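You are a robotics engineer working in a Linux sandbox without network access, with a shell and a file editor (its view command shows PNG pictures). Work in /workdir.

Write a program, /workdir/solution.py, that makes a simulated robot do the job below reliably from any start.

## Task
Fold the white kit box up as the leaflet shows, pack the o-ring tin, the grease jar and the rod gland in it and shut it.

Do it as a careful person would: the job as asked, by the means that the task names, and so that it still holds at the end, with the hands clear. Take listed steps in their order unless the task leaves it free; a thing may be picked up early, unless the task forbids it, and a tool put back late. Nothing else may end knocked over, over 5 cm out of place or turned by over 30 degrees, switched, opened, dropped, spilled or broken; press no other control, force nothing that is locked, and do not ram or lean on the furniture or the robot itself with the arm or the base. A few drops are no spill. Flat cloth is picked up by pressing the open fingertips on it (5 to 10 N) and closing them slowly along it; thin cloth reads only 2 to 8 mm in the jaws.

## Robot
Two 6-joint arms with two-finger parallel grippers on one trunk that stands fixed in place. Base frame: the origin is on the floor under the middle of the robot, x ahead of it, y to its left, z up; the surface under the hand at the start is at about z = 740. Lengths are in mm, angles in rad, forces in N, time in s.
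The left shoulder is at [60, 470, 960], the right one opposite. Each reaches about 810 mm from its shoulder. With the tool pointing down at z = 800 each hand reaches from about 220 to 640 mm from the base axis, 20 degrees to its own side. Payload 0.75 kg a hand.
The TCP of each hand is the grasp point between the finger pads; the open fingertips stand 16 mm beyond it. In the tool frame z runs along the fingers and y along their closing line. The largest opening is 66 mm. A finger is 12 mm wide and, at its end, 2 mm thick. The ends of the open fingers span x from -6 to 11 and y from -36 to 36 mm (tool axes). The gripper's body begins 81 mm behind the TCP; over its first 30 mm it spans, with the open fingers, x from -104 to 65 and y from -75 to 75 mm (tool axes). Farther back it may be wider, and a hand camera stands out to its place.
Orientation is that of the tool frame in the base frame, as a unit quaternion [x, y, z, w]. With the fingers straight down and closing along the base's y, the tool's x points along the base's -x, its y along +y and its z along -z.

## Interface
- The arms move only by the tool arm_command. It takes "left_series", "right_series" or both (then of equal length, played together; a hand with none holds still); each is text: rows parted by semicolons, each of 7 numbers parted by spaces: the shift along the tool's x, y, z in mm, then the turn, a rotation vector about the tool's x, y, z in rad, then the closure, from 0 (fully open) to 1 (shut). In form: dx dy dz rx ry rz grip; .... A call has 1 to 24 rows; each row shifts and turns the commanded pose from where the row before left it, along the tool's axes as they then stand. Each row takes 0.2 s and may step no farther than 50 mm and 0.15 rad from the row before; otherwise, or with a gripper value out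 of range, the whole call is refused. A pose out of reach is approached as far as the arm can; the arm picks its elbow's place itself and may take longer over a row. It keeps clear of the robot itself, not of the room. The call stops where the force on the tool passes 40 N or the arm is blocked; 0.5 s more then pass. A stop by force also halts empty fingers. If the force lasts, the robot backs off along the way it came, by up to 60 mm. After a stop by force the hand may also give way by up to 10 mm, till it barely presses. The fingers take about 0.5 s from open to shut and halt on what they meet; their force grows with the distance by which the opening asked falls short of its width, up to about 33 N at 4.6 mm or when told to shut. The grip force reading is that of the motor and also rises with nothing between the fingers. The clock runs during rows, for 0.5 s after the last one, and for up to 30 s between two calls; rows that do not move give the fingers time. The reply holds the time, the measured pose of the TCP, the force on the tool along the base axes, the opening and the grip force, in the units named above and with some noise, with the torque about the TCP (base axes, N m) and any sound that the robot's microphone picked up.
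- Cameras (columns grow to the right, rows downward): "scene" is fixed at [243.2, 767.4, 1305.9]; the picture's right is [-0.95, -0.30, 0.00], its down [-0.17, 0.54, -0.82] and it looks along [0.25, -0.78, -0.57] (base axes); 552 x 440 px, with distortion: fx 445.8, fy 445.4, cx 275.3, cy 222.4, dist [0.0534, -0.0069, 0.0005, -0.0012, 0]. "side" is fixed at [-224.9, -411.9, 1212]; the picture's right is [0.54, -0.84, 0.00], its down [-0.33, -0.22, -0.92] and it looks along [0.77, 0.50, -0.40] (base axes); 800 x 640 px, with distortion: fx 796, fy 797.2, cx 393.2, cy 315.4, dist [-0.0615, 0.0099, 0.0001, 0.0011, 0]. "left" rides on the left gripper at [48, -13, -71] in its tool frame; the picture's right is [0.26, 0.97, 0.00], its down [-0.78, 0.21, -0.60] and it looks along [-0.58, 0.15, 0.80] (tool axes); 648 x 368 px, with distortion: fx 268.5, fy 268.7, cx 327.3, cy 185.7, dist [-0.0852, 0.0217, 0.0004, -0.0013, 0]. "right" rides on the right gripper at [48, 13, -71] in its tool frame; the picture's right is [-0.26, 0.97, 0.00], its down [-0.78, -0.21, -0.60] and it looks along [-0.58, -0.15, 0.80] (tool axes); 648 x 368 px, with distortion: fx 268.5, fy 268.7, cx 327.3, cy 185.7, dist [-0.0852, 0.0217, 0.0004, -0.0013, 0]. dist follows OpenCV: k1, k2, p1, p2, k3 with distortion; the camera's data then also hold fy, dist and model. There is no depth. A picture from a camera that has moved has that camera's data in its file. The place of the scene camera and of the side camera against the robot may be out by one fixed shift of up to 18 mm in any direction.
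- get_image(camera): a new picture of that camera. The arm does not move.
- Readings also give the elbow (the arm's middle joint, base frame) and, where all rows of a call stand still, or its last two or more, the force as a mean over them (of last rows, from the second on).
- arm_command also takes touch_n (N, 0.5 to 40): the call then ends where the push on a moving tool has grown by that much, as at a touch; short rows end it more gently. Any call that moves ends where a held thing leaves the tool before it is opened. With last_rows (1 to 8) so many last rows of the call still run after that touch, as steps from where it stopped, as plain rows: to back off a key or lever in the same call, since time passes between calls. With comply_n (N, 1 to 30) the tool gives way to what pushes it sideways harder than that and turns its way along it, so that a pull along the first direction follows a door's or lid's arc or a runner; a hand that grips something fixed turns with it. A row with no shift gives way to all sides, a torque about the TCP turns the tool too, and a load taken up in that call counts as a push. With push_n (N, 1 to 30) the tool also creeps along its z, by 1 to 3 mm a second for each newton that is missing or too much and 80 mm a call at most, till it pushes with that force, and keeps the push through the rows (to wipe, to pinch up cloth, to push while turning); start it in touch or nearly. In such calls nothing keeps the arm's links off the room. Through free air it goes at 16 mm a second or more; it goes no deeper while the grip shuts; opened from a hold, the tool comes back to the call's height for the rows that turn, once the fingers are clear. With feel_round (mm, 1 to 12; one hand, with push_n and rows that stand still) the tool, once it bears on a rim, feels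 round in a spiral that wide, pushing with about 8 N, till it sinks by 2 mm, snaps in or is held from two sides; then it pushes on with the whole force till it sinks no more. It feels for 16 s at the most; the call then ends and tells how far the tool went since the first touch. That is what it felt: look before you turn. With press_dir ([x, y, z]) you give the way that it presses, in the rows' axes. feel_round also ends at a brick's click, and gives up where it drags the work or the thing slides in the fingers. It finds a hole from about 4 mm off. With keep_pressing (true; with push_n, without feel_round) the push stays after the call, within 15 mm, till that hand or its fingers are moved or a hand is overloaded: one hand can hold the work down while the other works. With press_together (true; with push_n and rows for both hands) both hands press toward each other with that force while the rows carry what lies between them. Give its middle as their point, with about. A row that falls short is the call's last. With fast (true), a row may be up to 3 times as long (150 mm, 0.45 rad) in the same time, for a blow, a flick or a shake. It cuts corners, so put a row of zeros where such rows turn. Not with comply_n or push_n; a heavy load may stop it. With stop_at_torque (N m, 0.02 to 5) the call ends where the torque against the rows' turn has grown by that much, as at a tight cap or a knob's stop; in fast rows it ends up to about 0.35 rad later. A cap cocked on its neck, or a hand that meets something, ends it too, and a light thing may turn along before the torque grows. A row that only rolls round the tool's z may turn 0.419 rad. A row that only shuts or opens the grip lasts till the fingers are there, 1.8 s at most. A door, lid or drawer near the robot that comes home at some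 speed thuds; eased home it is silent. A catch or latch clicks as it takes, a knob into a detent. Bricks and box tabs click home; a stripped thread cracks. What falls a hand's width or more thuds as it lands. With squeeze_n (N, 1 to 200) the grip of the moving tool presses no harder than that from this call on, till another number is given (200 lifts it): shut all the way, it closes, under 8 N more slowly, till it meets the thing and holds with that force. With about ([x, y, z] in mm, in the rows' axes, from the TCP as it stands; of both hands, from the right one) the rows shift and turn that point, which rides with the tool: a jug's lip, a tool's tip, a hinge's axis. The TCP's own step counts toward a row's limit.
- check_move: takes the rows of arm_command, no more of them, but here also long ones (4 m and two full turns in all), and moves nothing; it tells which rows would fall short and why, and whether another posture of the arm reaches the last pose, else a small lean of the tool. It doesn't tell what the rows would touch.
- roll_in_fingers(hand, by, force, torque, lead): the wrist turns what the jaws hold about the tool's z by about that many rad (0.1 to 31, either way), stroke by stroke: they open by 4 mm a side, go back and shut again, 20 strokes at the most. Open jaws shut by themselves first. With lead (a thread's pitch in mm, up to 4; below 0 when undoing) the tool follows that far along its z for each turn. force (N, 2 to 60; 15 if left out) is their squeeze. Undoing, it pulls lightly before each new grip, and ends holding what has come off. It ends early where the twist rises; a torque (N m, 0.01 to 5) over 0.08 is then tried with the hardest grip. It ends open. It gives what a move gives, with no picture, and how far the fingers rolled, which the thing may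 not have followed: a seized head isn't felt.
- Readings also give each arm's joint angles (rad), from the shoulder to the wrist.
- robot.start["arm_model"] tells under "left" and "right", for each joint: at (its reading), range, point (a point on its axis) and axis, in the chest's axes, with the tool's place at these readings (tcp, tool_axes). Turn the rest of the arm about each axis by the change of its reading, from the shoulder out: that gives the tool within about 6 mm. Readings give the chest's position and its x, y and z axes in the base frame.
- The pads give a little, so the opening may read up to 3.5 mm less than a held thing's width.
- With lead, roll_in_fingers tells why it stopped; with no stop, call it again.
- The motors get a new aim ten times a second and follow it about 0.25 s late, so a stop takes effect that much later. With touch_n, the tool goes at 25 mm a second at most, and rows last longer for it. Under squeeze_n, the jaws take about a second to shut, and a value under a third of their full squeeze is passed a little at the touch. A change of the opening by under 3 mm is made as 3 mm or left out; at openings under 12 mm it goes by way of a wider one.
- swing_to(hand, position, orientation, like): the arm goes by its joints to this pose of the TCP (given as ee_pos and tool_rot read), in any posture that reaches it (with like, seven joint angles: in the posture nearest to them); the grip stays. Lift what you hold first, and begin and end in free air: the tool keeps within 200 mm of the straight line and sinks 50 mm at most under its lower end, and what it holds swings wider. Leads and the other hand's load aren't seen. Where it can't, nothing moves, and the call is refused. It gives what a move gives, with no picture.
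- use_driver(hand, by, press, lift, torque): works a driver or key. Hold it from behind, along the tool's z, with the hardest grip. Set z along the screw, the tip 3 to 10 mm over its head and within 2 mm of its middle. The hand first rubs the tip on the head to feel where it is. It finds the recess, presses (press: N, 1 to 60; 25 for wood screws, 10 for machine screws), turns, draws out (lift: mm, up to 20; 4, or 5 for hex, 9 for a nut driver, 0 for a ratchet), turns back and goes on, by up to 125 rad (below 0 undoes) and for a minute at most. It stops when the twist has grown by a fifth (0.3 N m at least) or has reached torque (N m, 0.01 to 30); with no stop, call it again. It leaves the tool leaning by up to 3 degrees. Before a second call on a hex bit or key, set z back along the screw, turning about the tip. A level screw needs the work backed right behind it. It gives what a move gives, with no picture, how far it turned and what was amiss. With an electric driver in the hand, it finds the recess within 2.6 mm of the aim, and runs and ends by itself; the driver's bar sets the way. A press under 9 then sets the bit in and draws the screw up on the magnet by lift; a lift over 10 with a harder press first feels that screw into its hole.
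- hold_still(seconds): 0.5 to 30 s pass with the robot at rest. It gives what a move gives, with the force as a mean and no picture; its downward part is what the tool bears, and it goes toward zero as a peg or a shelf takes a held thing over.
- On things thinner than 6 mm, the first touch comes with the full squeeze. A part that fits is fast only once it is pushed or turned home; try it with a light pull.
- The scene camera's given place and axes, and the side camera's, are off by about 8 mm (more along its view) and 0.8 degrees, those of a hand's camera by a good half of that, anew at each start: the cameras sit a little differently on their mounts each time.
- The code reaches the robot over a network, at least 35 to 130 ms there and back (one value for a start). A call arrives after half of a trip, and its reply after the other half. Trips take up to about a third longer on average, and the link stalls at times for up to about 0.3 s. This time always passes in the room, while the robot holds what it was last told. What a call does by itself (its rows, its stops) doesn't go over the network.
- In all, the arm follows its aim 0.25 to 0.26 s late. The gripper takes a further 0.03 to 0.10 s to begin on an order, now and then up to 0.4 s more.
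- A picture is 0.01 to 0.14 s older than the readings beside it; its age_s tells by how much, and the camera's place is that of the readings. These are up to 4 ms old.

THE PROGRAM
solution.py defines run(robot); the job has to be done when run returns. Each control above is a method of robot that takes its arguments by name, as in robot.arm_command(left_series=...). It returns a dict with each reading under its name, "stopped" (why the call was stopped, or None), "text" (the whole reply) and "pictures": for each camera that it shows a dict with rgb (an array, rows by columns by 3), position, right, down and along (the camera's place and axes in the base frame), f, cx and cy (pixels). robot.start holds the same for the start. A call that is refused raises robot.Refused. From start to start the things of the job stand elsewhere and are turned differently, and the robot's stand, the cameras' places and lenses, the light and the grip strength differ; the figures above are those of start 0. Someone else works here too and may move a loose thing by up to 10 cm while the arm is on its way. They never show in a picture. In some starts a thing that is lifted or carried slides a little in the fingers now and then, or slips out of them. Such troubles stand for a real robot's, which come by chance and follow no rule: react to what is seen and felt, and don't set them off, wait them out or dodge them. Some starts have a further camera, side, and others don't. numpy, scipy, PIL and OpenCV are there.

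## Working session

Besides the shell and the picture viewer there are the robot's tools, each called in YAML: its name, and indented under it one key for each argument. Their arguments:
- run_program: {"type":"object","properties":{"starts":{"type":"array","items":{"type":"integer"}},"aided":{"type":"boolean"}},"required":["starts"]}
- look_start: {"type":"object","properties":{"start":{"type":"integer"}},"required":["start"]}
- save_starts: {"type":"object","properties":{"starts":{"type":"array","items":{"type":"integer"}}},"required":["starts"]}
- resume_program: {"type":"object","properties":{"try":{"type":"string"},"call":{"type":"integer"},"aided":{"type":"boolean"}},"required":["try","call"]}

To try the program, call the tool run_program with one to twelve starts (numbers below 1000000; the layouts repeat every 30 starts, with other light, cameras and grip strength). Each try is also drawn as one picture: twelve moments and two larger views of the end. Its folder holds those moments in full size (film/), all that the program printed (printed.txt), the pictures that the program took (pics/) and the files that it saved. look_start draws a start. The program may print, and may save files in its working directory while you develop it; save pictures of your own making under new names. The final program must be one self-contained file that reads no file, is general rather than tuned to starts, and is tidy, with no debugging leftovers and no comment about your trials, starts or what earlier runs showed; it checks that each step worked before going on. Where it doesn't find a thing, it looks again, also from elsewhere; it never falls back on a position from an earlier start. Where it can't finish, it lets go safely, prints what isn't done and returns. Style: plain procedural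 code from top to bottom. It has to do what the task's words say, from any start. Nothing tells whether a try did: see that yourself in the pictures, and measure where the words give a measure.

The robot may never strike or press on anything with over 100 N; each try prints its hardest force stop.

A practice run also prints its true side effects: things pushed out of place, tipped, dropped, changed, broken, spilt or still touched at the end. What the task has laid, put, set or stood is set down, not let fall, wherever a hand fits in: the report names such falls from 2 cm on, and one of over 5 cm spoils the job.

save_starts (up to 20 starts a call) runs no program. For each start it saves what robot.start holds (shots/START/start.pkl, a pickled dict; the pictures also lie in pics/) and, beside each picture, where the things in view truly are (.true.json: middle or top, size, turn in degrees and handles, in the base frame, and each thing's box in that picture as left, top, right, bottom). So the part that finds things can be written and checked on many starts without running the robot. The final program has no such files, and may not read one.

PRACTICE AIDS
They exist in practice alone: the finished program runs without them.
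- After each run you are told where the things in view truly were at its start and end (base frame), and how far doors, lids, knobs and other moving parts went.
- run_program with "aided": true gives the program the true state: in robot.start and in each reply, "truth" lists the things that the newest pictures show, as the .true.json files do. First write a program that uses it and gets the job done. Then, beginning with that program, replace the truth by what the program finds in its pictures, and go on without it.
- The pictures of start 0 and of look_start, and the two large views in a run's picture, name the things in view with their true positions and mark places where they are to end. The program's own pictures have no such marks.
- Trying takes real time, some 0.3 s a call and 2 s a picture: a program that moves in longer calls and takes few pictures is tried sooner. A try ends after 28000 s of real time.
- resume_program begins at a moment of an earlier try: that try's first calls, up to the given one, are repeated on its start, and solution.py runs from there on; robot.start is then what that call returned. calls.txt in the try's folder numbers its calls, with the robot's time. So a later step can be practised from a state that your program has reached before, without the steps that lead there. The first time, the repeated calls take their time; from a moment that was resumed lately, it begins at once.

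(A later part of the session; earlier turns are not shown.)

```bash
cd /workdir; cat src/b_arm.py; cat src/d_look.py
```

```text
# ---------------------------------------------------------------- the arms

HANDS = ('left', 'right')
SHOULDER = {'left': np.array([60.0, 470.0, 960.0]), 'right': np.array([60.0, -470.0, 960.0])}
UPPER_ARM, FOREARM, HAND, ELBOW_OFFSET = 305.9, 300.0, 199.8, 0.1958
OPEN = 66.0
TIP = np.array([2.8, 0.0, 16.07])       # between the fingertips, in the tool frame
TIP_WIDTH = 9.8

# The joints are soft: how far each trails its aim through friction and gravity, and its stiffness (N mm/rad).
FRICTION = np.radians([0.13, 0.45, 0.5, 0.15, 0.22, 0.1])
LOAD_FRICTION = np.radians([0, 0.38, 0, 0, 0, 0])
SAG = np.radians([0, 0.57, 0.22, 0, 0.4, 0])
STIFFNESS = np.array([150, 200, 170, 60, 85, 40]) * 1e3


def other(hand):
    return 'left' if hand == 'right' else 'right'


def forward(hand, q):
    s = 1 if hand == 'right' else -1
    a = np.degrees(q + (0, ELBOW_OFFSET, -ELBOW_OFFSET, 0, 0, 0))
    upper = rz(s * a[0]) @ ry(a[1])
    fore = upper @ ry(a[2])
    R = fore @ rz(s * a[3]) @ ry(a[4]) @ rz(s * a[5])
    return pose(R, SHOULDER[hand] + UPPER_ARM * upper[:, 2] + FOREARM * fore[:, 2] + HAND * R[:, 2])


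def stretch(hand, T):
    """How far the wrist is from the shoulder at a pose of the tool."""
    return np.linalg.norm(T[:3, 3] - HAND * T[:3, 2] - SHOULDER[hand])


def backward(hand, T):
    s = 1 if hand == 'right' else -1
    w = T[:3, 3] - HAND * T[:3, 2] - SHOULDER[hand]
    d = min(np.linalg.norm(w), UPPER_ARM + FOREARM - 0.1)
    swing = np.arctan2(w[1], w[0])
    lift = np.arctan2(np.hypot(w[0], w[1]), w[2])
    lift -= np.arccos((UPPER_ARM ** 2 + d * d - FOREARM ** 2) / (2 * UPPER_ARM * d))
    bend = np.pi - np.arccos((UPPER_ARM ** 2 + FOREARM ** 2 - d * d) / (2 * UPPER_ARM * FOREARM))
    M = (rz(np.degrees(swing)) @ ry(np.degrees(lift + bend))).T @ T[:3, :3]
    return np.array([s * swing, lift - ELBOW_OFFSET, bend + ELBOW_OFFSET, s * np.arctan2(M[1, 2], M[0, 2]),
                     np.arccos(np.clip(M[2, 2], -1, 1)), s * np.arctan2(M[2, 1], -M[2, 0])])


def heading(hand, point):
    return np.degrees(np.arctan2(point[1] - SHOULDER[hand][1], point[0] - SHOULDER[hand][0]))


def joints(hand):
    return np.array(S.reply[hand + '_joint angles'])[[0, 1, 3, 4, 5, 6]]


def read_pose(hand):
    return pose(Rotation.from_quat(S.reply[hand + '_tool_rot']).as_matrix(), S.reply[hand + '_ee_pos'])


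def arm_errors(hand, errors=None):
    """The calibration of an arm: where it truly stands, and the offsets of its joints."""
    e = (S.errors if errors is None else errors)[12 * HANDS.index(hand):]
    return shift(*SHOULDER[hand]) @ nudge(e[6:12]) @ shift(*-SHOULDER[hand]), e[:6]


def tool_at(hand, q, errors=None):
    stand, offsets = arm_errors(hand, errors)
    return stand @ forward(hand, q + offsets)


def tool(hand, errors=None):
    """Where the tool truly is. The read pose has finer steps than the joints' readings, so it is used too."""
    q = joints(hand)
    return tool_at(hand, q, errors) @ inverse(forward(hand, q)) @ read_pose(hand)


def joints_for(hand, T):
    stand, offsets = arm_errors(hand)
    return backward(hand, inverse(stand) @ T) - offsets


def lead(hand, q, force=None):
    """How far the joints' aim must run ahead for them to rest at q while the fingertips push with a force."""
    slope = q[1] + q[2]
    wrist = np.sin(slope) * np.cos(q[4]) + np.cos(slope) * np.sin(q[4]) * np.cos(q[3])
    elbow = np.sin(slope) + 0.25 * wrist
    load = np.array([0, 1.4 * np.sin(q[1] + ELBOW_OFFSET) + elbow, elbow, 0, wrist, 0])
    ahead = (FRICTION + LOAD_FRICTION * abs(load)) * S.drift[hand] - SAG * load
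    if force is not None and force.any():
        tip = apply(forward(hand, q), TIP)
        ahead += [(apply(forward(hand, q + d), TIP) - tip) @ force / 1e-5 for d in np.eye(6) * 1e-5] / STIFFNESS
    return ahead


def felt_command(hand):
    """The commanded pose that would explain where the free arm rests."""
    q = joints(hand)
    return forward(hand, q + lead(hand, q)) @ inverse(forward(hand, q)) @ read_pose(hand)


def start_afresh(hand):
    """After a stop the arm holds still where it is, and earlier commands no longer count."""
    S.drift[hand] = np.zeros(6)
    S.command[hand], S.goal[hand], S.trust[hand] = felt_command(hand), tool(hand), 0


def send(series, **options):
    """One arm_command. series: hand -> rows of (shift, turn, opening)."""
    text = {hand + '_series': '; '.join(' '.join('%.5f' % v for v in (*r[:6], 1 - r[6] / OPEN)) for r in rows)
            for hand, rows in series.items()}
    S.reply = S.robot.arm_command(**text, **options)
    S.clicks += S.reply['text'].count('click')


def row(T, opening, force=(0, 0, 0)):
    """A point of a path: the tool's pose, the jaws' opening and the force to push with."""
    return T, opening, np.array(force, float)


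def steps_to(hand, start, path):
    """The commanded poses that bring the soft arm along a path of true poses."""
    before, commands = joints_for(hand, start), []
    for T, _, force in path:
        q = joints_for(hand, T)
        if stretch(hand, T) > 603 or abs(q[5]) > 3.05:
            raise Failed('a pose is out of reach')
        S.drift[hand] = np.clip(S.drift[hand] + (q - before) / np.radians(0.1), -1, 1)
        commands.append(forward(hand, q + lead(hand, q, force)))
        before = q
    return commands


def play(paths, yielding=False):
    """Move along paths (hand -> rows, base frame). With yielding, what the jaws hold may give way."""
    count = max(len(path) for path in paths.values())
    paths = {hand: path + path[-1:] * (count - len(path)) for hand, path in paths.items()}
    commands = {hand: steps_to(hand, S.goal[hand], path) for hand, path in paths.items()}
    series = {hand: [] for hand in paths}
    for i in range(count):
        parts = max(len(line(S.command[hand], commands[hand][i], 49, 0.148)) for hand in paths)
        for hand, path in paths.items():
            step = between(S.command[hand], commands[hand][i]) / parts
            series[hand] += [(*Rotation.from_rotvec(-j * step[:3]).apply(step[3:]), *step[:3], path[i][1])
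                             for j in range(parts)]
            S.command[hand], S.goal[hand], S.opening[hand] = commands[hand][i], path[i][0], path[i][1]
    for i in range(0, len(series[hand]), 24):
        send({hand: rows[i:i + 24] for hand, rows in series.items()})
        if S.reply['stopped'] or 'out of reach' in S.reply['text']:
            for hand, rows in series.items():
                start_afresh(hand)
                S.opening[hand] = rows[i][6]
            if not (yielding and 'held thing' in str(S.reply['stopped'])):
                raise Failed(S.reply['stopped'] or 'a pose is out of reach')
            return


def jaws(hand, opening, rows=3, **options):
    """Work the jaws with the arm at rest; gives the opening that they reach."""
    send({hand: [(0, 0, 0, 0, 0, 0, opening)] * rows}, **options)
    S.opening[hand] = opening
    return S.reply[hand + '_opening']


def wait(seconds):
    S.reply = S.robot.hold_still(seconds=seconds)


def move(hand, poses, step=15, settle=0):
    """Go in straight lines through poses."""
    path, last = [], S.goal[hand]
    for T in poses:
        path += [row(P, S.opening[hand]) for P in line(last, T, step)]
        last = T
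    play({hand: path + path[-1:] * settle})


def travel(goals, opening=None):
    """Go through free air by the joints (goals: hand -> pose), and learn from where the arms come to rest."""
    paths = {}
    for hand, T in goals.items():
        a, b = joints_for(hand, S.goal[hand]), joints_for(hand, T)
        n = int(max(1, np.ceil(max(abs(b - a) / (0.07, 0.07, 0.09, 0.11, 0.11, 0.12)))))
        width = S.opening[hand] if opening is None else opening
        paths[hand] = [row(tool_at(hand, a + (b - a) * min(1, i / n)), width) for i in range(1, n + 2)]
    play(paths)
    for hand in goals:
        if abs(S.drift[hand][:3]).min() > 0.99:
            S.trust[hand] = min(S.trust[hand] + 1, 4)
            S.command[hand] = S.command[hand] @ nudge(between(S.command[hand], felt_command(hand)) / S.trust[hand])


def raised(T, height):
    return shift(z=height) @ T


def backed(T, distance):
    return T @ shift(z=-distance)


# Views of the blank for calibration: a place over it (box frame), then the tool's swing, tilt and roll.
COARSE_VIEWS = [((-60, 0, 220), 0, 0, 0), ((-40, -40, 120), 0, 10, 45), ((0, 0, 130), 0, 30, -45)]
FINE_VIEWS = [((-40, -40, 120), 0, 10, 45), ((0, 0, 110), 0, 40, 110), ((-20, 0, 150), 0, 10, 0), ((0, 30, 110), 0, 35, -110),
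              ((-110, 0, 110), 40, 30, 0), ((-90, 100, 130), -20, -10, -30)]


def calibrate(views):
    S.doubt[24:], S.doubt[:, 24:] = 0, 0
    S.doubt[24:, 24:] = np.diag(box_doubt()) ** 2
    for hand, s in (('left', 1), ('right', -1)):
        for (x, y, z), swing, tilt, roll in views:
            point = apply(S.box, (x, y * s if y > 50 else y, z))
            point[0] = np.clip(point[0], 300, 480)
            R = leaning(heading(hand, point) + s * swing, tilt, s * roll)
            while stretch(hand, pose(R, point)) > 560:
                point += 5 * unit((SHOULDER[hand] - point) * (1, 1, 0))
            travel({hand: pose(R, point)}, OPEN)
            learn_from_blank(hand)
        withdraw(hand)
        learn_from_blank(hand)


def expect(name, angle, *stirred):
    S.angles[name] = angle
    S.unsure.update((name, *stirred))
```

```bash
cd /workdir; cat src/e_steps.py
```

```text
# ---------------------------------------------------------------- moves that many steps share

# Where the hands wait, with the box in view between their open fingers.
READY = {'left': pose(leaning(-80, 3, -15), (330, 320, 1050)), 'right': pose(leaning(58, 9, 25), (282, -210, 1005))}

# Where on the table (x, y, turn) the arms reach best for each part of the job.
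NEAR_SIDE_PLACE, TRAY_PLACE, LID_PLACE, PACKING_PLACE = (435, 40, 0), (345, 30, 0), (355, 55, -15), (365, -10, -15)


def until(done, step, what, tries=4):
    """Do a step and look, as often as it takes to work."""
    for _ in range(tries):
        if done():
            return
        try:
            step()
        except Failed as reason:
            print('%s: %s; trying again' % (what, reason))
            let_go()
        look()
    if not done():
        raise GiveUp(what)


def withdraw(*hands):
    """Straight up, then to the waiting poses."""
    for hand in hands:
        move(hand, [raised(S.goal[hand], max(15, TABLE + 120 - S.goal[hand][2, 3]))], 20)
    travel({hand: READY[hand] for hand in hands}, OPEN)


def let_go():
    """Loosen the jaws and draw the hands back out of whatever they were doing."""
    for _ in range(3):
        try:
            busy = [hand for hand in HANDS if np.linalg.norm(S.goal[hand][:3, 3] - READY[hand][:3, 3]) > 20]
            for hand in busy:
                jaws(hand, min(OPEN, S.reply[hand + '_opening'] + 14), squeeze_n=200)
                move(hand, [backed(S.goal[hand], 55)], 12)
            if busy:
                withdraw(*busy)
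            return
        except Failed as reason:
            print('drawing back: %s' % reason)


def come_down(hand, T, opening):
    travel({hand: raised(T, max(20, TABLE + 120 - T[2, 3]))}, opening)
    glance(hand)
    move(hand, [T], 20)


def smooth(keys, step=6):
    """Rows that lead through key rows in small steps."""
    path = [keys[0]]
    for (A, opening_a, force_a), (B, opening_b, force_b) in zip(keys, keys[1:]):
        poses = line(A, B, step, 0.08)
        for T, u in zip(poses, np.arange(1, len(poses) + 1) / len(poses)):
            path.append(row(T, opening_a + (opening_b - opening_a) * u, force_a + (force_b - force_a) * u))
    return path


def from_box(path):
    return [row(S.box @ T, opening, S.box[:3, :3] @ force) for T, opening, force in path]


def here(hand):
    return row(inverse(S.box) @ S.goal[hand], S.opening[hand])


def work(hand, path, brace=0.0, yielding=False):
    """Follow rows given in the box frame. With brace, the hand that holds the box down leans against the push."""
    paths = {hand: from_box(path)}
    if brace:
        helper = other(hand)
        S.drift[helper] = np.zeros(6)
        paths[helper] = [row(S.goal[helper], 0, -S.pressure * UP - brace * force * (1, 1, 0)) for _, _, force in paths[hand]]
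    play(paths, yielding)


def tip_at(R, point):
    return pose(R, np.asarray(point, float) - R @ TIP)


def on_card(R, x, y):
    """The pose at which the shut fingertips touch flat card with their lowest corner."""
    return tip_at(R, (x, y, CARD + abs(R[2, 0]) * TIP_WIDTH / 2 + abs(R[2, 1]) * 2.1))


def hold_down(hand, T, force):
    """Press the shut fingertips on the card at a pose in the box frame."""
    T = S.box @ T
    come_down(hand, raised(T, 10), 0)
    play({hand: [row(raised(T, z), 0) for z in (6, 3, 0)] + [row(T, 0, -force * k * UP) for k in (0.2, 0.5, 1, 1)]})
    S.pressure, S.anchor = force, apply(tool(hand), TIP)


def follow(hand):
    """The box goes where the fingertips that hold it down have gone."""
    tip = apply(tool(hand), TIP)
    S.box, S.anchor = shift(*(tip - S.anchor)[:2]) @ S.box, tip


def pinch(hand, what, least, most):
    if not least <= jaws(hand, 0) <= most:
        raise Failed('the jaws missed the %s' % what)


def cramped(T):
    """By how much the hand's body at a low pose comes too near the robot's own front."""
    corners = [(x, s * y, z) for x, y, z in ((65, 22, -66), (65, 22, -92), (32, 75, -81), (-32, 75, -81)) for s in (1, -1)]
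    return max(0, 205 - apply(T, corners)[:, 0].min())


def lies_at(place, within=8):
    off = between(on_table(*place), S.box)
    return np.linalg.norm(off[3:]) < within and abs(off[2]) < within / 200


# ---------------------------------------------------------------- sliding the blank

def places_toward(place):
    a, b = box_state(), np.array([np.radians(place[2]), *place[:2]])
    count = int(max(np.linalg.norm(b[1:] - a[1:]) / 10, abs(b[0] - a[0]) * 25)) + 3
    return [box_at(state) for state in np.linspace(a, b, count)]


def dragging_poses(hand, places):
    """Poses of a fingertip that rides on the blank through places, at a spot that the arm reaches well."""
    def riding(point, tilt):
        return raised(on_card(leaning(heading(hand, point), tilt), *point[:2]), TABLE)

    def least_tilt(point):
        return next((tilt for tilt in range(40) if stretch(hand, riding(point, tilt)) < 510), 40)

    choices = []
    for x in (0, -55, 55):
        for y in ((-115, -60, -170) if hand == 'right' else (200, 150, 260)):
            points = np.array([apply(B, (x, y, 0)) for B in places])
            tilts = np.linspace(least_tilt(points[0]), least_tilt(points[-1]), len(points))
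            poses = [riding(point, tilt) for point, tilt in zip(points, tilts)]
            far = max(0, max(stretch(hand, T) for T in poses) - 520)
            tight = max(cramped(T) for T in poses) + max(0, points[:, 0].max() - 520)
            choices.append((3 * len(choices) + tilts.max() + far + 3 * tight, poses))
    return min(choices, key=lambda choice: choice[0])[1]


def slide_blank(place):
    places, paths = places_toward(place), {}
    for hand in ('right', 'left'):
        poses = dragging_poses(hand, places)
        way = poses[-1][:3, 3] - poses[0][:3, 3]
        force = -8 * UP + 3 * way / (np.linalg.norm(way) + 2)
        hold_down(hand, inverse(S.box) @ poses[0], 8)
        paths[hand] = [row(T, 0, force) for T in poses + poses[-1:]] + [row(poses[-1], 0, -6 * UP)]
    play(paths)
    S.box = places[-1]
    withdraw(*HANDS)


# ---------------------------------------------------------------- the side walls

def hinge(point, outward, ahead, tilt, skew):
    """A crease of the floor, and how the open hand stands astride it: tilted along it toward ahead."""
    outward, ahead = np.array([*outward, 0.0]), np.array([*ahead, 0.0])
    return SimpleNamespace(point=np.array([*point, 0.0]), outward=outward, ahead=ahead, tilt=tilt, skew=skew,
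                           outer=np.sign(np.cross(UP, ahead) @ outward))


def astride(crease, lean):
    """Tool axes astride a crease, leaning outward so that the outer finger is the lower."""
    return (rz(crease.skew * crease.outer) @ turn(np.cross(UP, crease.outward), lean)
            @ turn(np.cross(crease.ahead, UP), crease.tilt) @ pointing(-UP, np.cross(UP, crease.ahead)))


def outer_corner(crease, R, opening):
    """From the TCP to the lower corner of the outer fingertip."""
    corners = [R @ (TIP + (x, crease.outer * opening / 2, 0)) for x in (-TIP_WIDTH / 2, TIP_WIDTH / 2)]
    return min(corners, key=lambda corner: corner[2])


def outer_tip(crease, r, z, lean, push=0.0, lift=0.0, opening=OPEN):
    """A row with the outer fingertip r out from the crease and z up, pushing inward and lifting."""
    R = astride(crease, lean)
    T = pose(R, crease.point + r * crease.outward + z * UP - outer_corner(crease, R, opening))
    return row(T, opening, lift * UP - push * crease.outward)


def lift_edge(hand, crease):
    """Catch the cut edge of a flat side with a fingertip and lever it up, so that it stays off the table."""
    lean = 8
    come_down(hand, S.box @ outer_tip(crease, WALL + 9, 12, lean)[0], OPEN)
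    path = [outer_tip(crease, WALL + 9, z, lean, 0, -down) for z, down in ((8, 0), (4, 0), (1, 0), (0, 0), (0, 2), (0, 4))]
    path += [outer_tip(crease, WALL + gap, 0, lean, 3, -4) for gap in (7, 4, 2, 0)]
    work(hand, path + [outer_tip(crease, WALL, 0, lean, push, -3) for push in (6, 8, 8)], 0.3)
    T = inverse(S.box) @ tool(hand)
    tip = T[:3, 3] + outer_corner(crease, T[:3, :3], OPEN) - crease.point
    radius = tip @ crease.outward
    if abs(radius - WALL) > 7:
        raise Failed('the fingertip missed the edge')

    def swung(angle, push, lift):
        c, s = polar(angle)
        return outer_tip(crease, radius * c, tip[2] + radius * s, lean, push * c + lift * s, lift * c - push * s)

    path = [swung(0, 8, -2), swung(0, 8, 0)]
    work(hand, path + [swung(a, 8, 2.5 * min(1, a / 15)) for a in (0.3, 1, 2.5, 5, *np.linspace(9, 48, 8))], 0.3)
    wait(2)
    work(hand, smooth([swung(48, 4, 0), outer_tip(crease, radius + 10, radius * 0.6, lean),
                       outer_tip(crease, radius + 10, 12, 12)], 10), 0.3)


def fold_over(hand, crease, angle, weight):
    """Push a side up from its angle and far past upright, so that it springs back to upright."""
    def over(a, lean, push, lift):
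        r, z = 0.76 * WALL * polar(a)
        return outer_tip(crease, r, z + CARD, lean, push, lift, 30)

    if angle < 40:
        keys = [outer_tip(crease, WALL + 10, 12, 12), outer_tip(crease, WALL + 6, 2.5, 12),
                outer_tip(crease, WALL * 0.88, 2.5, 12), outer_tip(crease, WALL * 0.75, WALL * 0.3, 12, 2),
                outer_tip(crease, WALL * 0.4, WALL * 0.5, 12, 3, 0, 48)]
    else:
        r = WALL * polar(angle)[0]
        keys = [outer_tip(crease, r + 24, WALL * 0.6, 12), outer_tip(crease, r * 0.5 + 6, WALL * 0.6, 12, 2, 0, 48)]
    if S.goal[hand][2, 3] > TABLE + 100:
        come_down(hand, S.box @ keys[0][0], OPEN)
    follow(other(hand))
    keys += [over(a, 12 + (a - 90) * 0.2, *(polar(a)[::-1] * a / 33)) for a in (90, 104, 118, 132)]
    work(hand, smooth(keys), 0.5)
    follow(other(hand))
    path = [over(132 + 18 * u, 21, 0, -4 - weight * u) for u in np.linspace(0, 1, 7)]
    work(hand, path, 0.5)
    wait(4)
    keys = [outer_tip(crease, r, z, lean, opening=opening) for r, z, lean, opening in
            ((-WALL * 0.4, WALL * 0.65, 18, 30), (0, WALL * 0.8, 15, 30), (18, WALL * 0.8, 10, 40), (18, WALL + 25, 5, 40))]
    work(hand, smooth(path[-1:] + keys, 12), 0.3)


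def raise_side(s):
    if s < 0:
        hand, crease, weight = 'right', hinge((-SIDE_X, -20), (-1, 0), (0, 1), 20, 4), 12
        hold_down('left', on_card(ry(-10) @ rx(-36) @ rz(115) @ DOWN, 35, 10), 16)
    else:
        hand, crease, weight = 'left', hinge((SIDE_X, 40), (1, 0), (0, -1), 38, 4), 10
        hold_down('right', on_card(ry(-11) @ rx(34) @ rz(17) @ DOWN, -35, 10), 16)
    angle = S.angles[side(s)]
    expect(side(s), 88, ear(s, 1), ear(s, -1))
    if angle < 9:
        lift_edge(hand, crease)
    fold_over(hand, crease, angle, weight)
    withdraw(hand, other(hand))


# ---------------------------------------------------------------- the ears

def edge_grip(name, angles, point, toward, flip):
    """The pose (box frame) that takes a panel by its faces at a point, the fingers pointing along it."""
    R = pointing(np.array([*toward, 0.0]), flip * UP)
    return panel_pose(name, angles) @ pose(R, (*point, CARD / 2) - R[:, 0] * TIP[0])


def ear_grip(s, e, angle, radius, depth):
    angles = {side(s): min(S.angles[side(s)], 90), ear(s, e): angle}
    return edge_grip(ear(s, e), angles, (s * (147.5 - depth), e * (83.3 + radius)), (-s, 0), -e)


def take_from_above(hand, T, opening, what, least=0.8, most=5):
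    T = S.box @ T
    come_down(hand, raised(T, 42), opening)
    move(hand, [T], 12)
    pinch(hand, what, least, most)


def turn_ear(s, e):
    hand, helper = ('left', 'right') if e > 0 else ('right', 'left')
    y = -170 if e > 0 else 200
    hold_down(helper, on_card(S.box[:3, :3].T @ leaning(heading(helper, apply(S.box, (0, y, 0))), 10), 0, y), 12)
    angle = S.angles[ear(s, e)]
    take_from_above(hand, ear_grip(s, e, angle, 45, 4), 50, 'ear')
    expect(ear(s, e), 89)
    work(hand, [row(ear_grip(s, e, a, 45, 4), 0) for a in np.linspace(angle, 157, int((157 - angle) / 8) + 2)])
    wait(4)
    work(hand, [row(ear_grip(s, e, a, 45, 4), 0) for a in np.linspace(157, 90, 9)])
    jaws(hand, 26)
    withdraw(hand, helper)


# ---------------------------------------------------------------- the front wall

FRONT = hinge((0, -END_Y), (0, -1), (1, 0), 12, 0)
FRONT_PANELS = ('front wall', 'wall top', 'inner wall')


def hold_floor():
    hold_down('left', on_card(rx(-30) @ pointing(-UP, np.array([0.0, 1.0, 0.0])), 0, 40), 14)


def tip_tray():
    """Tip the tray forward by an ear: that bends the front wall's crease, and the wall then stays off the table."""
    grip = ear_grip(-1, -1, S.angles[ear(-1, -1)] - 3, 34, 16)
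    take_from_above('right', grip, 36, 'ear')
    expect('front wall', 16)
    path = [about((0, -END_Y, CARD / 2), rx(a)) @ grip for a in np.linspace(0, 40, 12)]
    work('right', [row(T, 0, -2 * UP) for T in path])
    wait(1)
    work('right', [row(T, 0) for T in path[::-1]])
    jaws('right', 33)
    withdraw('right')


def stand_front_wall():
    """Slip a finger under the front wall and push it upright; it springs back half way."""
    crease = hinge((0, -END_Y), (0, -1), (1, 0), 12, 4)
    keys = [outer_tip(crease, *key) for key in ((122, 12, 12), (116, 6, 15), (98, 6, 20), (90, 28, 20), (68, 45, 20, 1),
                                                (30, 45, 12, 2), (0, 45, 6, 3))]
    hold_floor()
    come_down('right', S.box @ keys[0][0], OPEN)
    expect('front wall', 47)
    work('right', smooth(keys, 8), 0.3)
    wait(1)
    keys = keys[-1:] + [outer_tip(crease, *key) for key in ((45, 45, 12), (80, 75, 12), (80, 125, 12), (160, 125, 20))]
    work('right', smooth(keys, 15), 0.3)
    withdraw('right', 'left')


def break_wall_top():
    """Take the inner wall by its faces and bend the crease at the top of the front wall."""
    def holding(wall, top, distance=37, opening=0, push=0.0):
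        R = astride(FRONT, 90 - wall - top)
        r, z = 52.9 * polar(wall) + distance * polar(wall + top)
        T = pose(R, FRONT.point + r * FRONT.outward + (z + CARD / 2) * UP - R[:, 0] * TIP[0])
        return row(T, opening, -push * (polar(wall)[0] * FRONT.outward + polar(wall)[1] * UP))

    wall, top = S.angles['front wall'], S.angles['wall top']
    hold_floor()
    travel({'right': S.box @ holding(wall, top, 100)[0]}, 46)
    move('right', [S.box @ holding(wall, top)[0]])
    pinch('right', 'inner wall', 0.8, 5)
    expect('front wall', 37)
    expect('wall top', 48, 'inner wall')
    path = [holding(wall + (70 - wall) * u, top, push=12 * u) for u in (0.25, 0.5, 0.75, 1)]
    path += [holding(70, top + (42 - top) * u, push=12) for u in np.linspace(0, 1, 8)]
    work('right', path + [holding(70 - 45 * u, 42 + 55 * u, push=12 - 9 * u) for u in np.linspace(0, 1, 9)], 0.3)
    wait(3)
    work('right', [holding(25 + 18 * u, 97 - 47 * u) for u in np.linspace(0, 1, 6)])
    jaws('right', 40)
    move('right', [S.box @ holding(43, 50, 97)[0]])
    withdraw('right', 'left')


def inner_tip(r, z, lean, opening, push=0.0, down=0.0):
    """A row with the inner fingertip r out from the front crease and z up."""
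    R = astride(FRONT, lean)
    T = pose(R, FRONT.point + r * FRONT.outward + z * UP - R @ (TIP - (0, FRONT.outer * opening / 2, 0)))
    return row(T, opening, -down * UP - push * FRONT.outward)


def roll_inner_wall():
    """The inner finger rolls the inner wall over the ears while the outer one stands the front wall up."""
    hold_floor()
    travel({'right': S.box @ inner_tip(70, 120, 20, OPEN)[0]}, OPEN)
    move('right', [S.box @ inner_tip(70, 78, 20, OPEN)[0]], 20)
    follow('left')
    for name in FRONT_PANELS:
        expect(name, 90)
    keys = [inner_tip(*key) for key in ((70, 78, 20, OPEN), (20, 78, 20, OPEN, 1), (-15, 72, 20, OPEN, 2, 1),
                                        (-38, 60, 22, 64, 1, 2))]
    work('right', smooth(keys), 0.3)
    keys = keys[-1:] + [inner_tip(*key) for key in ((-43, 50, 20, 57, 0, 3), (-41, 36, 12, 49, 0, 4))]
    work('right', smooth(keys, 3), 0.3)
    keys = keys[-1:] + [inner_tip(*key) for key in ((-33, 24, 5, 38, 0, 4), (-30, 14, 0, 33, 0, 2), (-31, 5, 0, 34, 0, 3))]
    work('right', smooth(keys, 3) + keys[-1:] * 2, yielding=True)
    checkpoint('low')
    S.latched = seat_tabs()
    jaws('right', 30, squeeze_n=200)
    withdraw('right', 'left')


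def seat_tabs():
    """Pinch the two walls together while rising, which lifts the tabs over the floor; then push them into the slots."""
    def straddling(z, opening, y=WALL_Y, down=0.0):
        return row(tip_at(astride(FRONT, 0), (0, y, z)), opening, -down * UP)

    S.clicks = 0
    for _ in range(3):
        for opening, z in ((26, 5), (21, 8), (17, 11), (13, 13), (9, 13)):
            work('right', [straddling(z, S.opening['right'], WALL_Y + (opening - 9) / 2)] * 2, yielding=True)
            jaws('right', opening)
            note('seat', opening, S.reply['right_opening'], S.reply['right_grip_force'])
        jaws('right', 0, 5, squeeze_n=8)
        note('seat shut', S.reply['right_opening'], S.reply['right_grip_force'])
        work('right', [straddling(z, 0, down=down) for z, down in ((11, 2), (9, 4), (7, 6), (6, 8), (6, 8))], yielding=True)
        jaws('right', 0, squeeze_n=200)
        note('seat down', S.reply['right_opening'], S.reply['right_grip_force'], S.clicks)
        if S.clicks:
            return True
        jaws('right', 33)
        work('right', [straddling(5, 33, WALL_Y + 11)] * 3, yielding=True)
    return False


def fold_front_wall():
    wall, top = S.angles['front wall'], S.angles['wall top']
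    if top > 30:
        roll_inner_wall()
    elif wall > 33:
        break_wall_top()
    elif wall > 9:
        stand_front_wall()
    else:
        tip_tray()


# ---------------------------------------------------------------- the back wall, the wings and the flap

def wall_grip(x, tilt):
    return tip_at(ry(-tilt) @ DOWN, (x, WALL_Y, 18))


def take_front_wall(hand, x, tilt):
    take_from_above(hand, wall_grip(x, tilt), 40, 'front wall', 5, 13)


def leave_front_wall(hand):
    jaws(hand, 33)
    withdraw(hand)


def carry_box(place):
    take_front_wall('right', 0, 12)
    target = on_table(*place) @ wall_grip(0, 12)
    move('right', [raised(S.goal['right'], 3), raised(target, 3), target], 12, 1)
    S.box = on_table(*place)
    leave_front_wall('right')


def raise_back_wall():
    """Tip the tray onto its back while the lid lies on the table; the back wall then stays well up."""
    take_front_wall('left', -15, 8)
    expect('back wall', 33, 'lid')
    path = [about((0, END_Y, CARD / 2), rx(-a)) @ wall_grip(-15, 8) for a in np.linspace(0, 92, 24)]
    work('left', [row(T, 0, -2 * UP) for T in path])
    wait(3)
    work('left', [row(T, 0) for T in path[::-1]])
    leave_front_wall('left')


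def lid_panel_grip(name, angle):
    angles = {**S.angles, name: angle}
    if name == 'lid flap':
        return edge_grip(name, angles, (0, 333), polar(-80), -1)
    s = 1 if name == wing(1) else -1
    return edge_grip(name, angles, (s * 129.5, 274), polar(-90 - s * np.interp(angle, (105, 140), (4, 26))), s)


def bend(name, farthest, rest):
    """Take a wing or the flap by its faces and bend it so far that it springs back to rest."""
    angle = S.angles[name]
    T = S.box @ lid_panel_grip(name, angle)
    travel({'left': pose(leaning(-90, 35), (390, 350, 1000))}, 46)
    travel({'left': backed(T, 60)})
    move('left', [T], 12)
    pinch('left', name, 0.8, 5)
    expect(name, rest)
    work('left', [row(lid_panel_grip(name, a), 0) for a in np.linspace(angle, farthest, int((farthest - angle) / 6) + 3)])
    wait(4)
    work('left', [row(lid_panel_grip(name, a), 0) for a in np.linspace(farthest, rest, 10)])
    jaws('left', 26)
    move('left', [backed(S.goal['left'], 70)], 20)


# name: how far it is bent, where it comes to rest, the least angle that will do
LID_BENDS = {wing(1): (168, 91, 85), wing(-1): (168, 91, 85), 'lid flap': (124, 70, 60)}


def unbent():
    return [name for name, (_, _, least) in LID_BENDS.items() if S.angles[name] < least]


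def bend_wings_and_flap():
    take_front_wall('right', 0, 12)
    for name in unbent():
        bend(name, *LID_BENDS[name][:2])
    travel({'left': pose(leaning(-90, 35), (390, 350, 1000))})
    travel({'left': READY['left']}, OPEN)
    leave_front_wall('right')


# ---------------------------------------------------------------- the tin, the jar and the gland

def item_grip(point, direction, tilt):
    """The right hand's pose round an item that stands on point (x, y, z), the fingertips just clear of the ground."""
    R = leaning(direction, tilt)
    return pose(R, np.asarray(point, float) + 11 * UP - R @ (TIP[0], 0, 9))


def best_grip(name):
    """Direction and tilt: as upright as the reach allows, with the fingers clear of the other items."""
    point, choices = S.items[name], []
    for swing in (0, 20, -20, 40, -40, 60, -60, 80, -80):
        direction = heading('right', point) + swing
        fingers = [point[:2] + r * polar(direction + 90) for r in (-42, 42)]
        room = min(np.linalg.norm(f - p[:2]) - ITEMS[n][0] / 2 for f in fingers for n, p in S.items.items() if n != name)
        for tilt in range(8, 45, 4):
            T = item_grip(point, direction, tilt)
            strain = max(0, 20 - room) + max(0, stretch('right', T) - 570) + cramped(T)
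            choices.append((abs(swing) / 20 + tilt / 2 + strain, direction, tilt))
    return min(choices)[1:]


def pick_up(name):
    """Take an item in the right hand and lift it a little; gives the hand's tilt."""
    for _ in range(4):
        point = S.items[name]
        direction, tilt = best_grip(name)
        travel({'right': raised(item_grip(point, direction, tilt), 90)}, OPEN)
        find_item_below(name)
        if np.linalg.norm(S.items[name] - point) < 15:
            break
    T = item_grip(S.items[name], direction, tilt)
    move('right', [raised(T, 50), T], 12)
    if abs(jaws('right', 0, 5) - ITEMS[name][0] + 1.5) > 5:
        raise Failed('the jaws missed the %s' % name)
    return tilt


def put_down(name, point, direction, tilt, height):
    """Carry the held item at a height above the table and set it on a point."""
    T = item_grip(point, direction, tilt)
    move('right', [raised(S.goal['right'], height)])
    travel({'right': raised(T, height - (point[2] - TABLE))})
    if S.reply['right_opening'] < ITEMS[name][0] - 8:
        raise Failed('the %s slipped out' % name)
    move('right', [raised(T, 10)])
    move('right', [raised(T, -1)], 4, 1)
    jaws('right', min(OPEN, ITEMS[name][0] + 11))
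    S.items[name] = np.array(point, float)
    move('right', [raised(T, 75)])


def too_far(point):
    return stretch('right', item_grip(point, heading('right', point), 8)) > 570


def in_the_way(name):
    point, margin = S.items[name], ITEMS[name][0] / 2 + 10
    swept = [apply(inverse(B), point) for B in places_toward(NEAR_SIDE_PLACE)]
    return point[1] > -205 - margin or any(abs(p[0]) < 150 + margin and p[1] > -202 - margin for p in swept)


def parking_place(name):
    """A bare spot on the table beside the work, clear of the other items."""
    choices = []
    for x in range(320, 600, 15):
        for y in range(-262, -400, -15):
            point = np.array([x, y, TABLE])
            room = min(np.linalg.norm(point - p) for n, p in S.items.items() if n != name)
            cost = np.linalg.norm(point - S.items[name]) / 30 + max(0, 95 - room)
            choices.append((cost + 100 * too_far(point + (15, 0, 0)) + 100 * (1 - bare_table(name, point)), x, y))
    return np.array([*min(choices)[1:], TABLE])


def park(name):
    point = parking_place(name)
    tilt = pick_up(name)
    directions = heading('right', point) + np.arange(0, 90, 10)
    wrists = np.degrees([backward('right', item_grip(point, direction, tilt))[3:5] for direction in directions])
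    put_down(name, point, directions[np.argmax((abs(wrists[:, 0]) < 95) & (wrists[:, 1] > 24))], tilt, 36)


def in_box(name):
    x, y, _ = apply(inverse(S.box), S.items[name])
    return abs(x) < 85 and abs(y) < 75


def pack(name):
    if too_far(S.items[name]):
        park(name)
    else:
        tilt = pick_up(name)
        put_down(name, apply(S.box, (*ITEMS[name][2], CARD)), np.degrees(box_state()[0]), tilt, 75)
    withdraw('right')


# ---------------------------------------------------------------- shutting

def on_lid(wall, lid, lean, gap=1.0, down=0.0):
    """A row with the left hand's shut fingertips on the lid's outer face."""
    point = apply(panel_pose('lid', {'back wall': wall, 'lid': lid}), (0, 272, -gap))
    return row(tip_at(rx(-lean) @ rz(-90) @ DOWN, point), 0, -down * UP)


def lowering(start, end, rows, weight=0.0):
    return [on_lid(90, start + (end - start) * u, 45 - (start + (end - start) * u) / 5, down=weight * u)
            for u in np.linspace(0, 1, rows)]


FACING_FRONT = rx(46) @ rz(-90) @ DOWN


def before_front(y, z):
    """The right hand's pose with both open fingertips toward the front wall."""
    return S.box @ tip_at(FACING_FRONT, (0, y, z))


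def on_flap(lid, flap):
    point = apply(panel_pose('lid flap', {'back wall': 90, 'lid': lid, 'lid flap': flap}), (0, 331, 0))
    return row(tip_at(FACING_FRONT, point - FACING_FRONT[:, 0] * TIP_WIDTH / 2), OPEN)


def shut_lid():
    """The left hand swings the lid over while the right one backs the box, then steers the flap in behind the wall."""
    wall, lid = S.angles['back wall'] - 2, S.angles['lid']
    stop = before_front(-89, 36)
    travel({'right': raised(backed(stop, 40), 40)}, OPEN)
    move('right', [backed(stop, 15), stop], 10)
    start = S.box @ on_lid(wall - 7, lid, 74 - lid / 2, 3)[0]
    travel({'left': pose(leaning(-90, 35), (390, 380, 1000))}, 0)
    travel({'left': backed(start, 55)})
    move('left', [start])
    for name in ('back wall', 'lid', 'lid flap', wing(1), wing(-1)):
        expect(name, 90)
    path = [on_lid(wall + (90 - wall) * u, lid, (72 - lid / 2) * (1 - u) + (45 - lid / 5) * u, 3) for u in np.linspace(0, 1, 14)]
    work('left', path + lowering(lid, 62, 14))
    checkpoint('over')
    move('right', [before_front(-122, 42), before_front(-122, 92)], 10)
    work('left', lowering(62, 68, 4))
    work('right', [on_flap(68, a) for a in np.linspace(55, 125, 13)])
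    play({'left': from_box(lowering(68, 77, 6)),
          'right': from_box([on_flap(a, 125 - 1.5 * (a - 68)) for a in np.linspace(68, 77, 6)])})
    move('right', [shift(*S.box[:3, :3] @ (0, -35, 3)) @ S.goal['right'], before_front(-100, 40)], 6)
    work('left', lowering(77, 84, 5, 3))
    lag = tool('left')[2, 3] - S.goal['left'][2, 3]
    note('lag', lag)
    if lag > 9:
        raise Failed('the lid does not go down')
    work('left', lowering(84, 91, 5, 7))
    wait(3)
    move('left', [raised(S.goal['left'], 25)], 5)
    move('right', [backed(S.goal['right'], 30)])
    withdraw('left', 'right')


# ---------------------------------------------------------------- the job

def begin(robot):
    S.robot, S.reply, S.clicks, S.latched = robot, robot.start, 0, False
    S.errors, S.box, S.items = np.zeros(24), None, {}
    S.doubt = np.diag(np.r_[np.tile([0.03, 0.015, 0.02, 0.06, 0.035, 0.04, 0.01, 0.01, 0.005, 6, 6, 6], 2), 0, 0, 0] ** 2)
    S.angles, S.unsure = {name: 0.0 for name in PANELS}, set()
    S.drift, S.command, S.goal, S.trust, S.opening, S.mount = {}, {}, {}, {}, {}, {}
    for hand in HANDS:
        start_afresh(hand)
        S.command[hand], S.trust[hand], S.opening[hand] = pose(DOWN, S.command[hand][:3, 3]), 2, OPEN


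def clear_the_way():
    def blocking():
        return [name for name in ITEMS if in_the_way(name) or too_far(S.items[name])]

    def park_next():
        park(min(blocking(), key=lambda name: S.items[name][1]))
        withdraw('right')
        find_items()

    find_items()
    until(lambda: not blocking(), park_next, 'making room for the blank', 7)


def fold_tray():
    for s, place in ((-1, NEAR_SIDE_PLACE), (1, TRAY_PLACE)):
        until(lambda: lies_at(place, 12), lambda: slide_blank(place), 'sliding the blank into reach')
        if s < 0:
            calibrate(FINE_VIEWS)
            checkpoint('fine')
        until(lambda: S.angles[side(s)] > 84, lambda: raise_side(s), 'folding up the ' + side(s), 5)
    checkpoint('sides')
    for s, e in ((-1, 1), (1, 1), (1, -1), (-1, -1)):
        until(lambda: S.angles[ear(s, e)] > 78, lambda: turn_ear(s, e), 'turning in the ' + ear(s, e))
    checkpoint('ears')
    until(lambda: S.latched, fold_front_wall, 'rolling the front wall', 9)
    checkpoint('front')


def fold_lid():
    until(lambda: lies_at(LID_PLACE, 12), lambda: carry_box(LID_PLACE), 'moving the box into reach')
    until(lambda: S.angles['back wall'] > 26, raise_back_wall, 'folding up the back wall')
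    checkpoint('back')
    until(lambda: not unbent(), bend_wings_and_flap, 'folding in the wings and the flap')
    checkpoint('lid')


def pack_and_shut():
    until(lambda: lies_at(PACKING_PLACE, 12), lambda: carry_box(PACKING_PLACE), 'moving the box to the items')
    for name in ITEMS:
        def pack_and_check():
            find_items()
            pack(name)
            find_items()
        until(lambda: in_box(name), pack_and_check, 'packing the ' + name, 5)
    checkpoint('packed')
    until(lambda: S.angles['back wall'] > 82 and S.angles['lid'] > 85, shut_lid, 'shutting the lid')


def run(robot):
    begin(robot)
    try:
        survey()
        checkpoint('coarse')
        clear_the_way()
        fold_tray()
        fold_lid()
        pack_and_shut()
        print('The box is folded, packed and shut.')
    except (Failed, GiveUp) as reason:
        let_go()
        print('Not done: %s, and the steps after it.' % reason)
```

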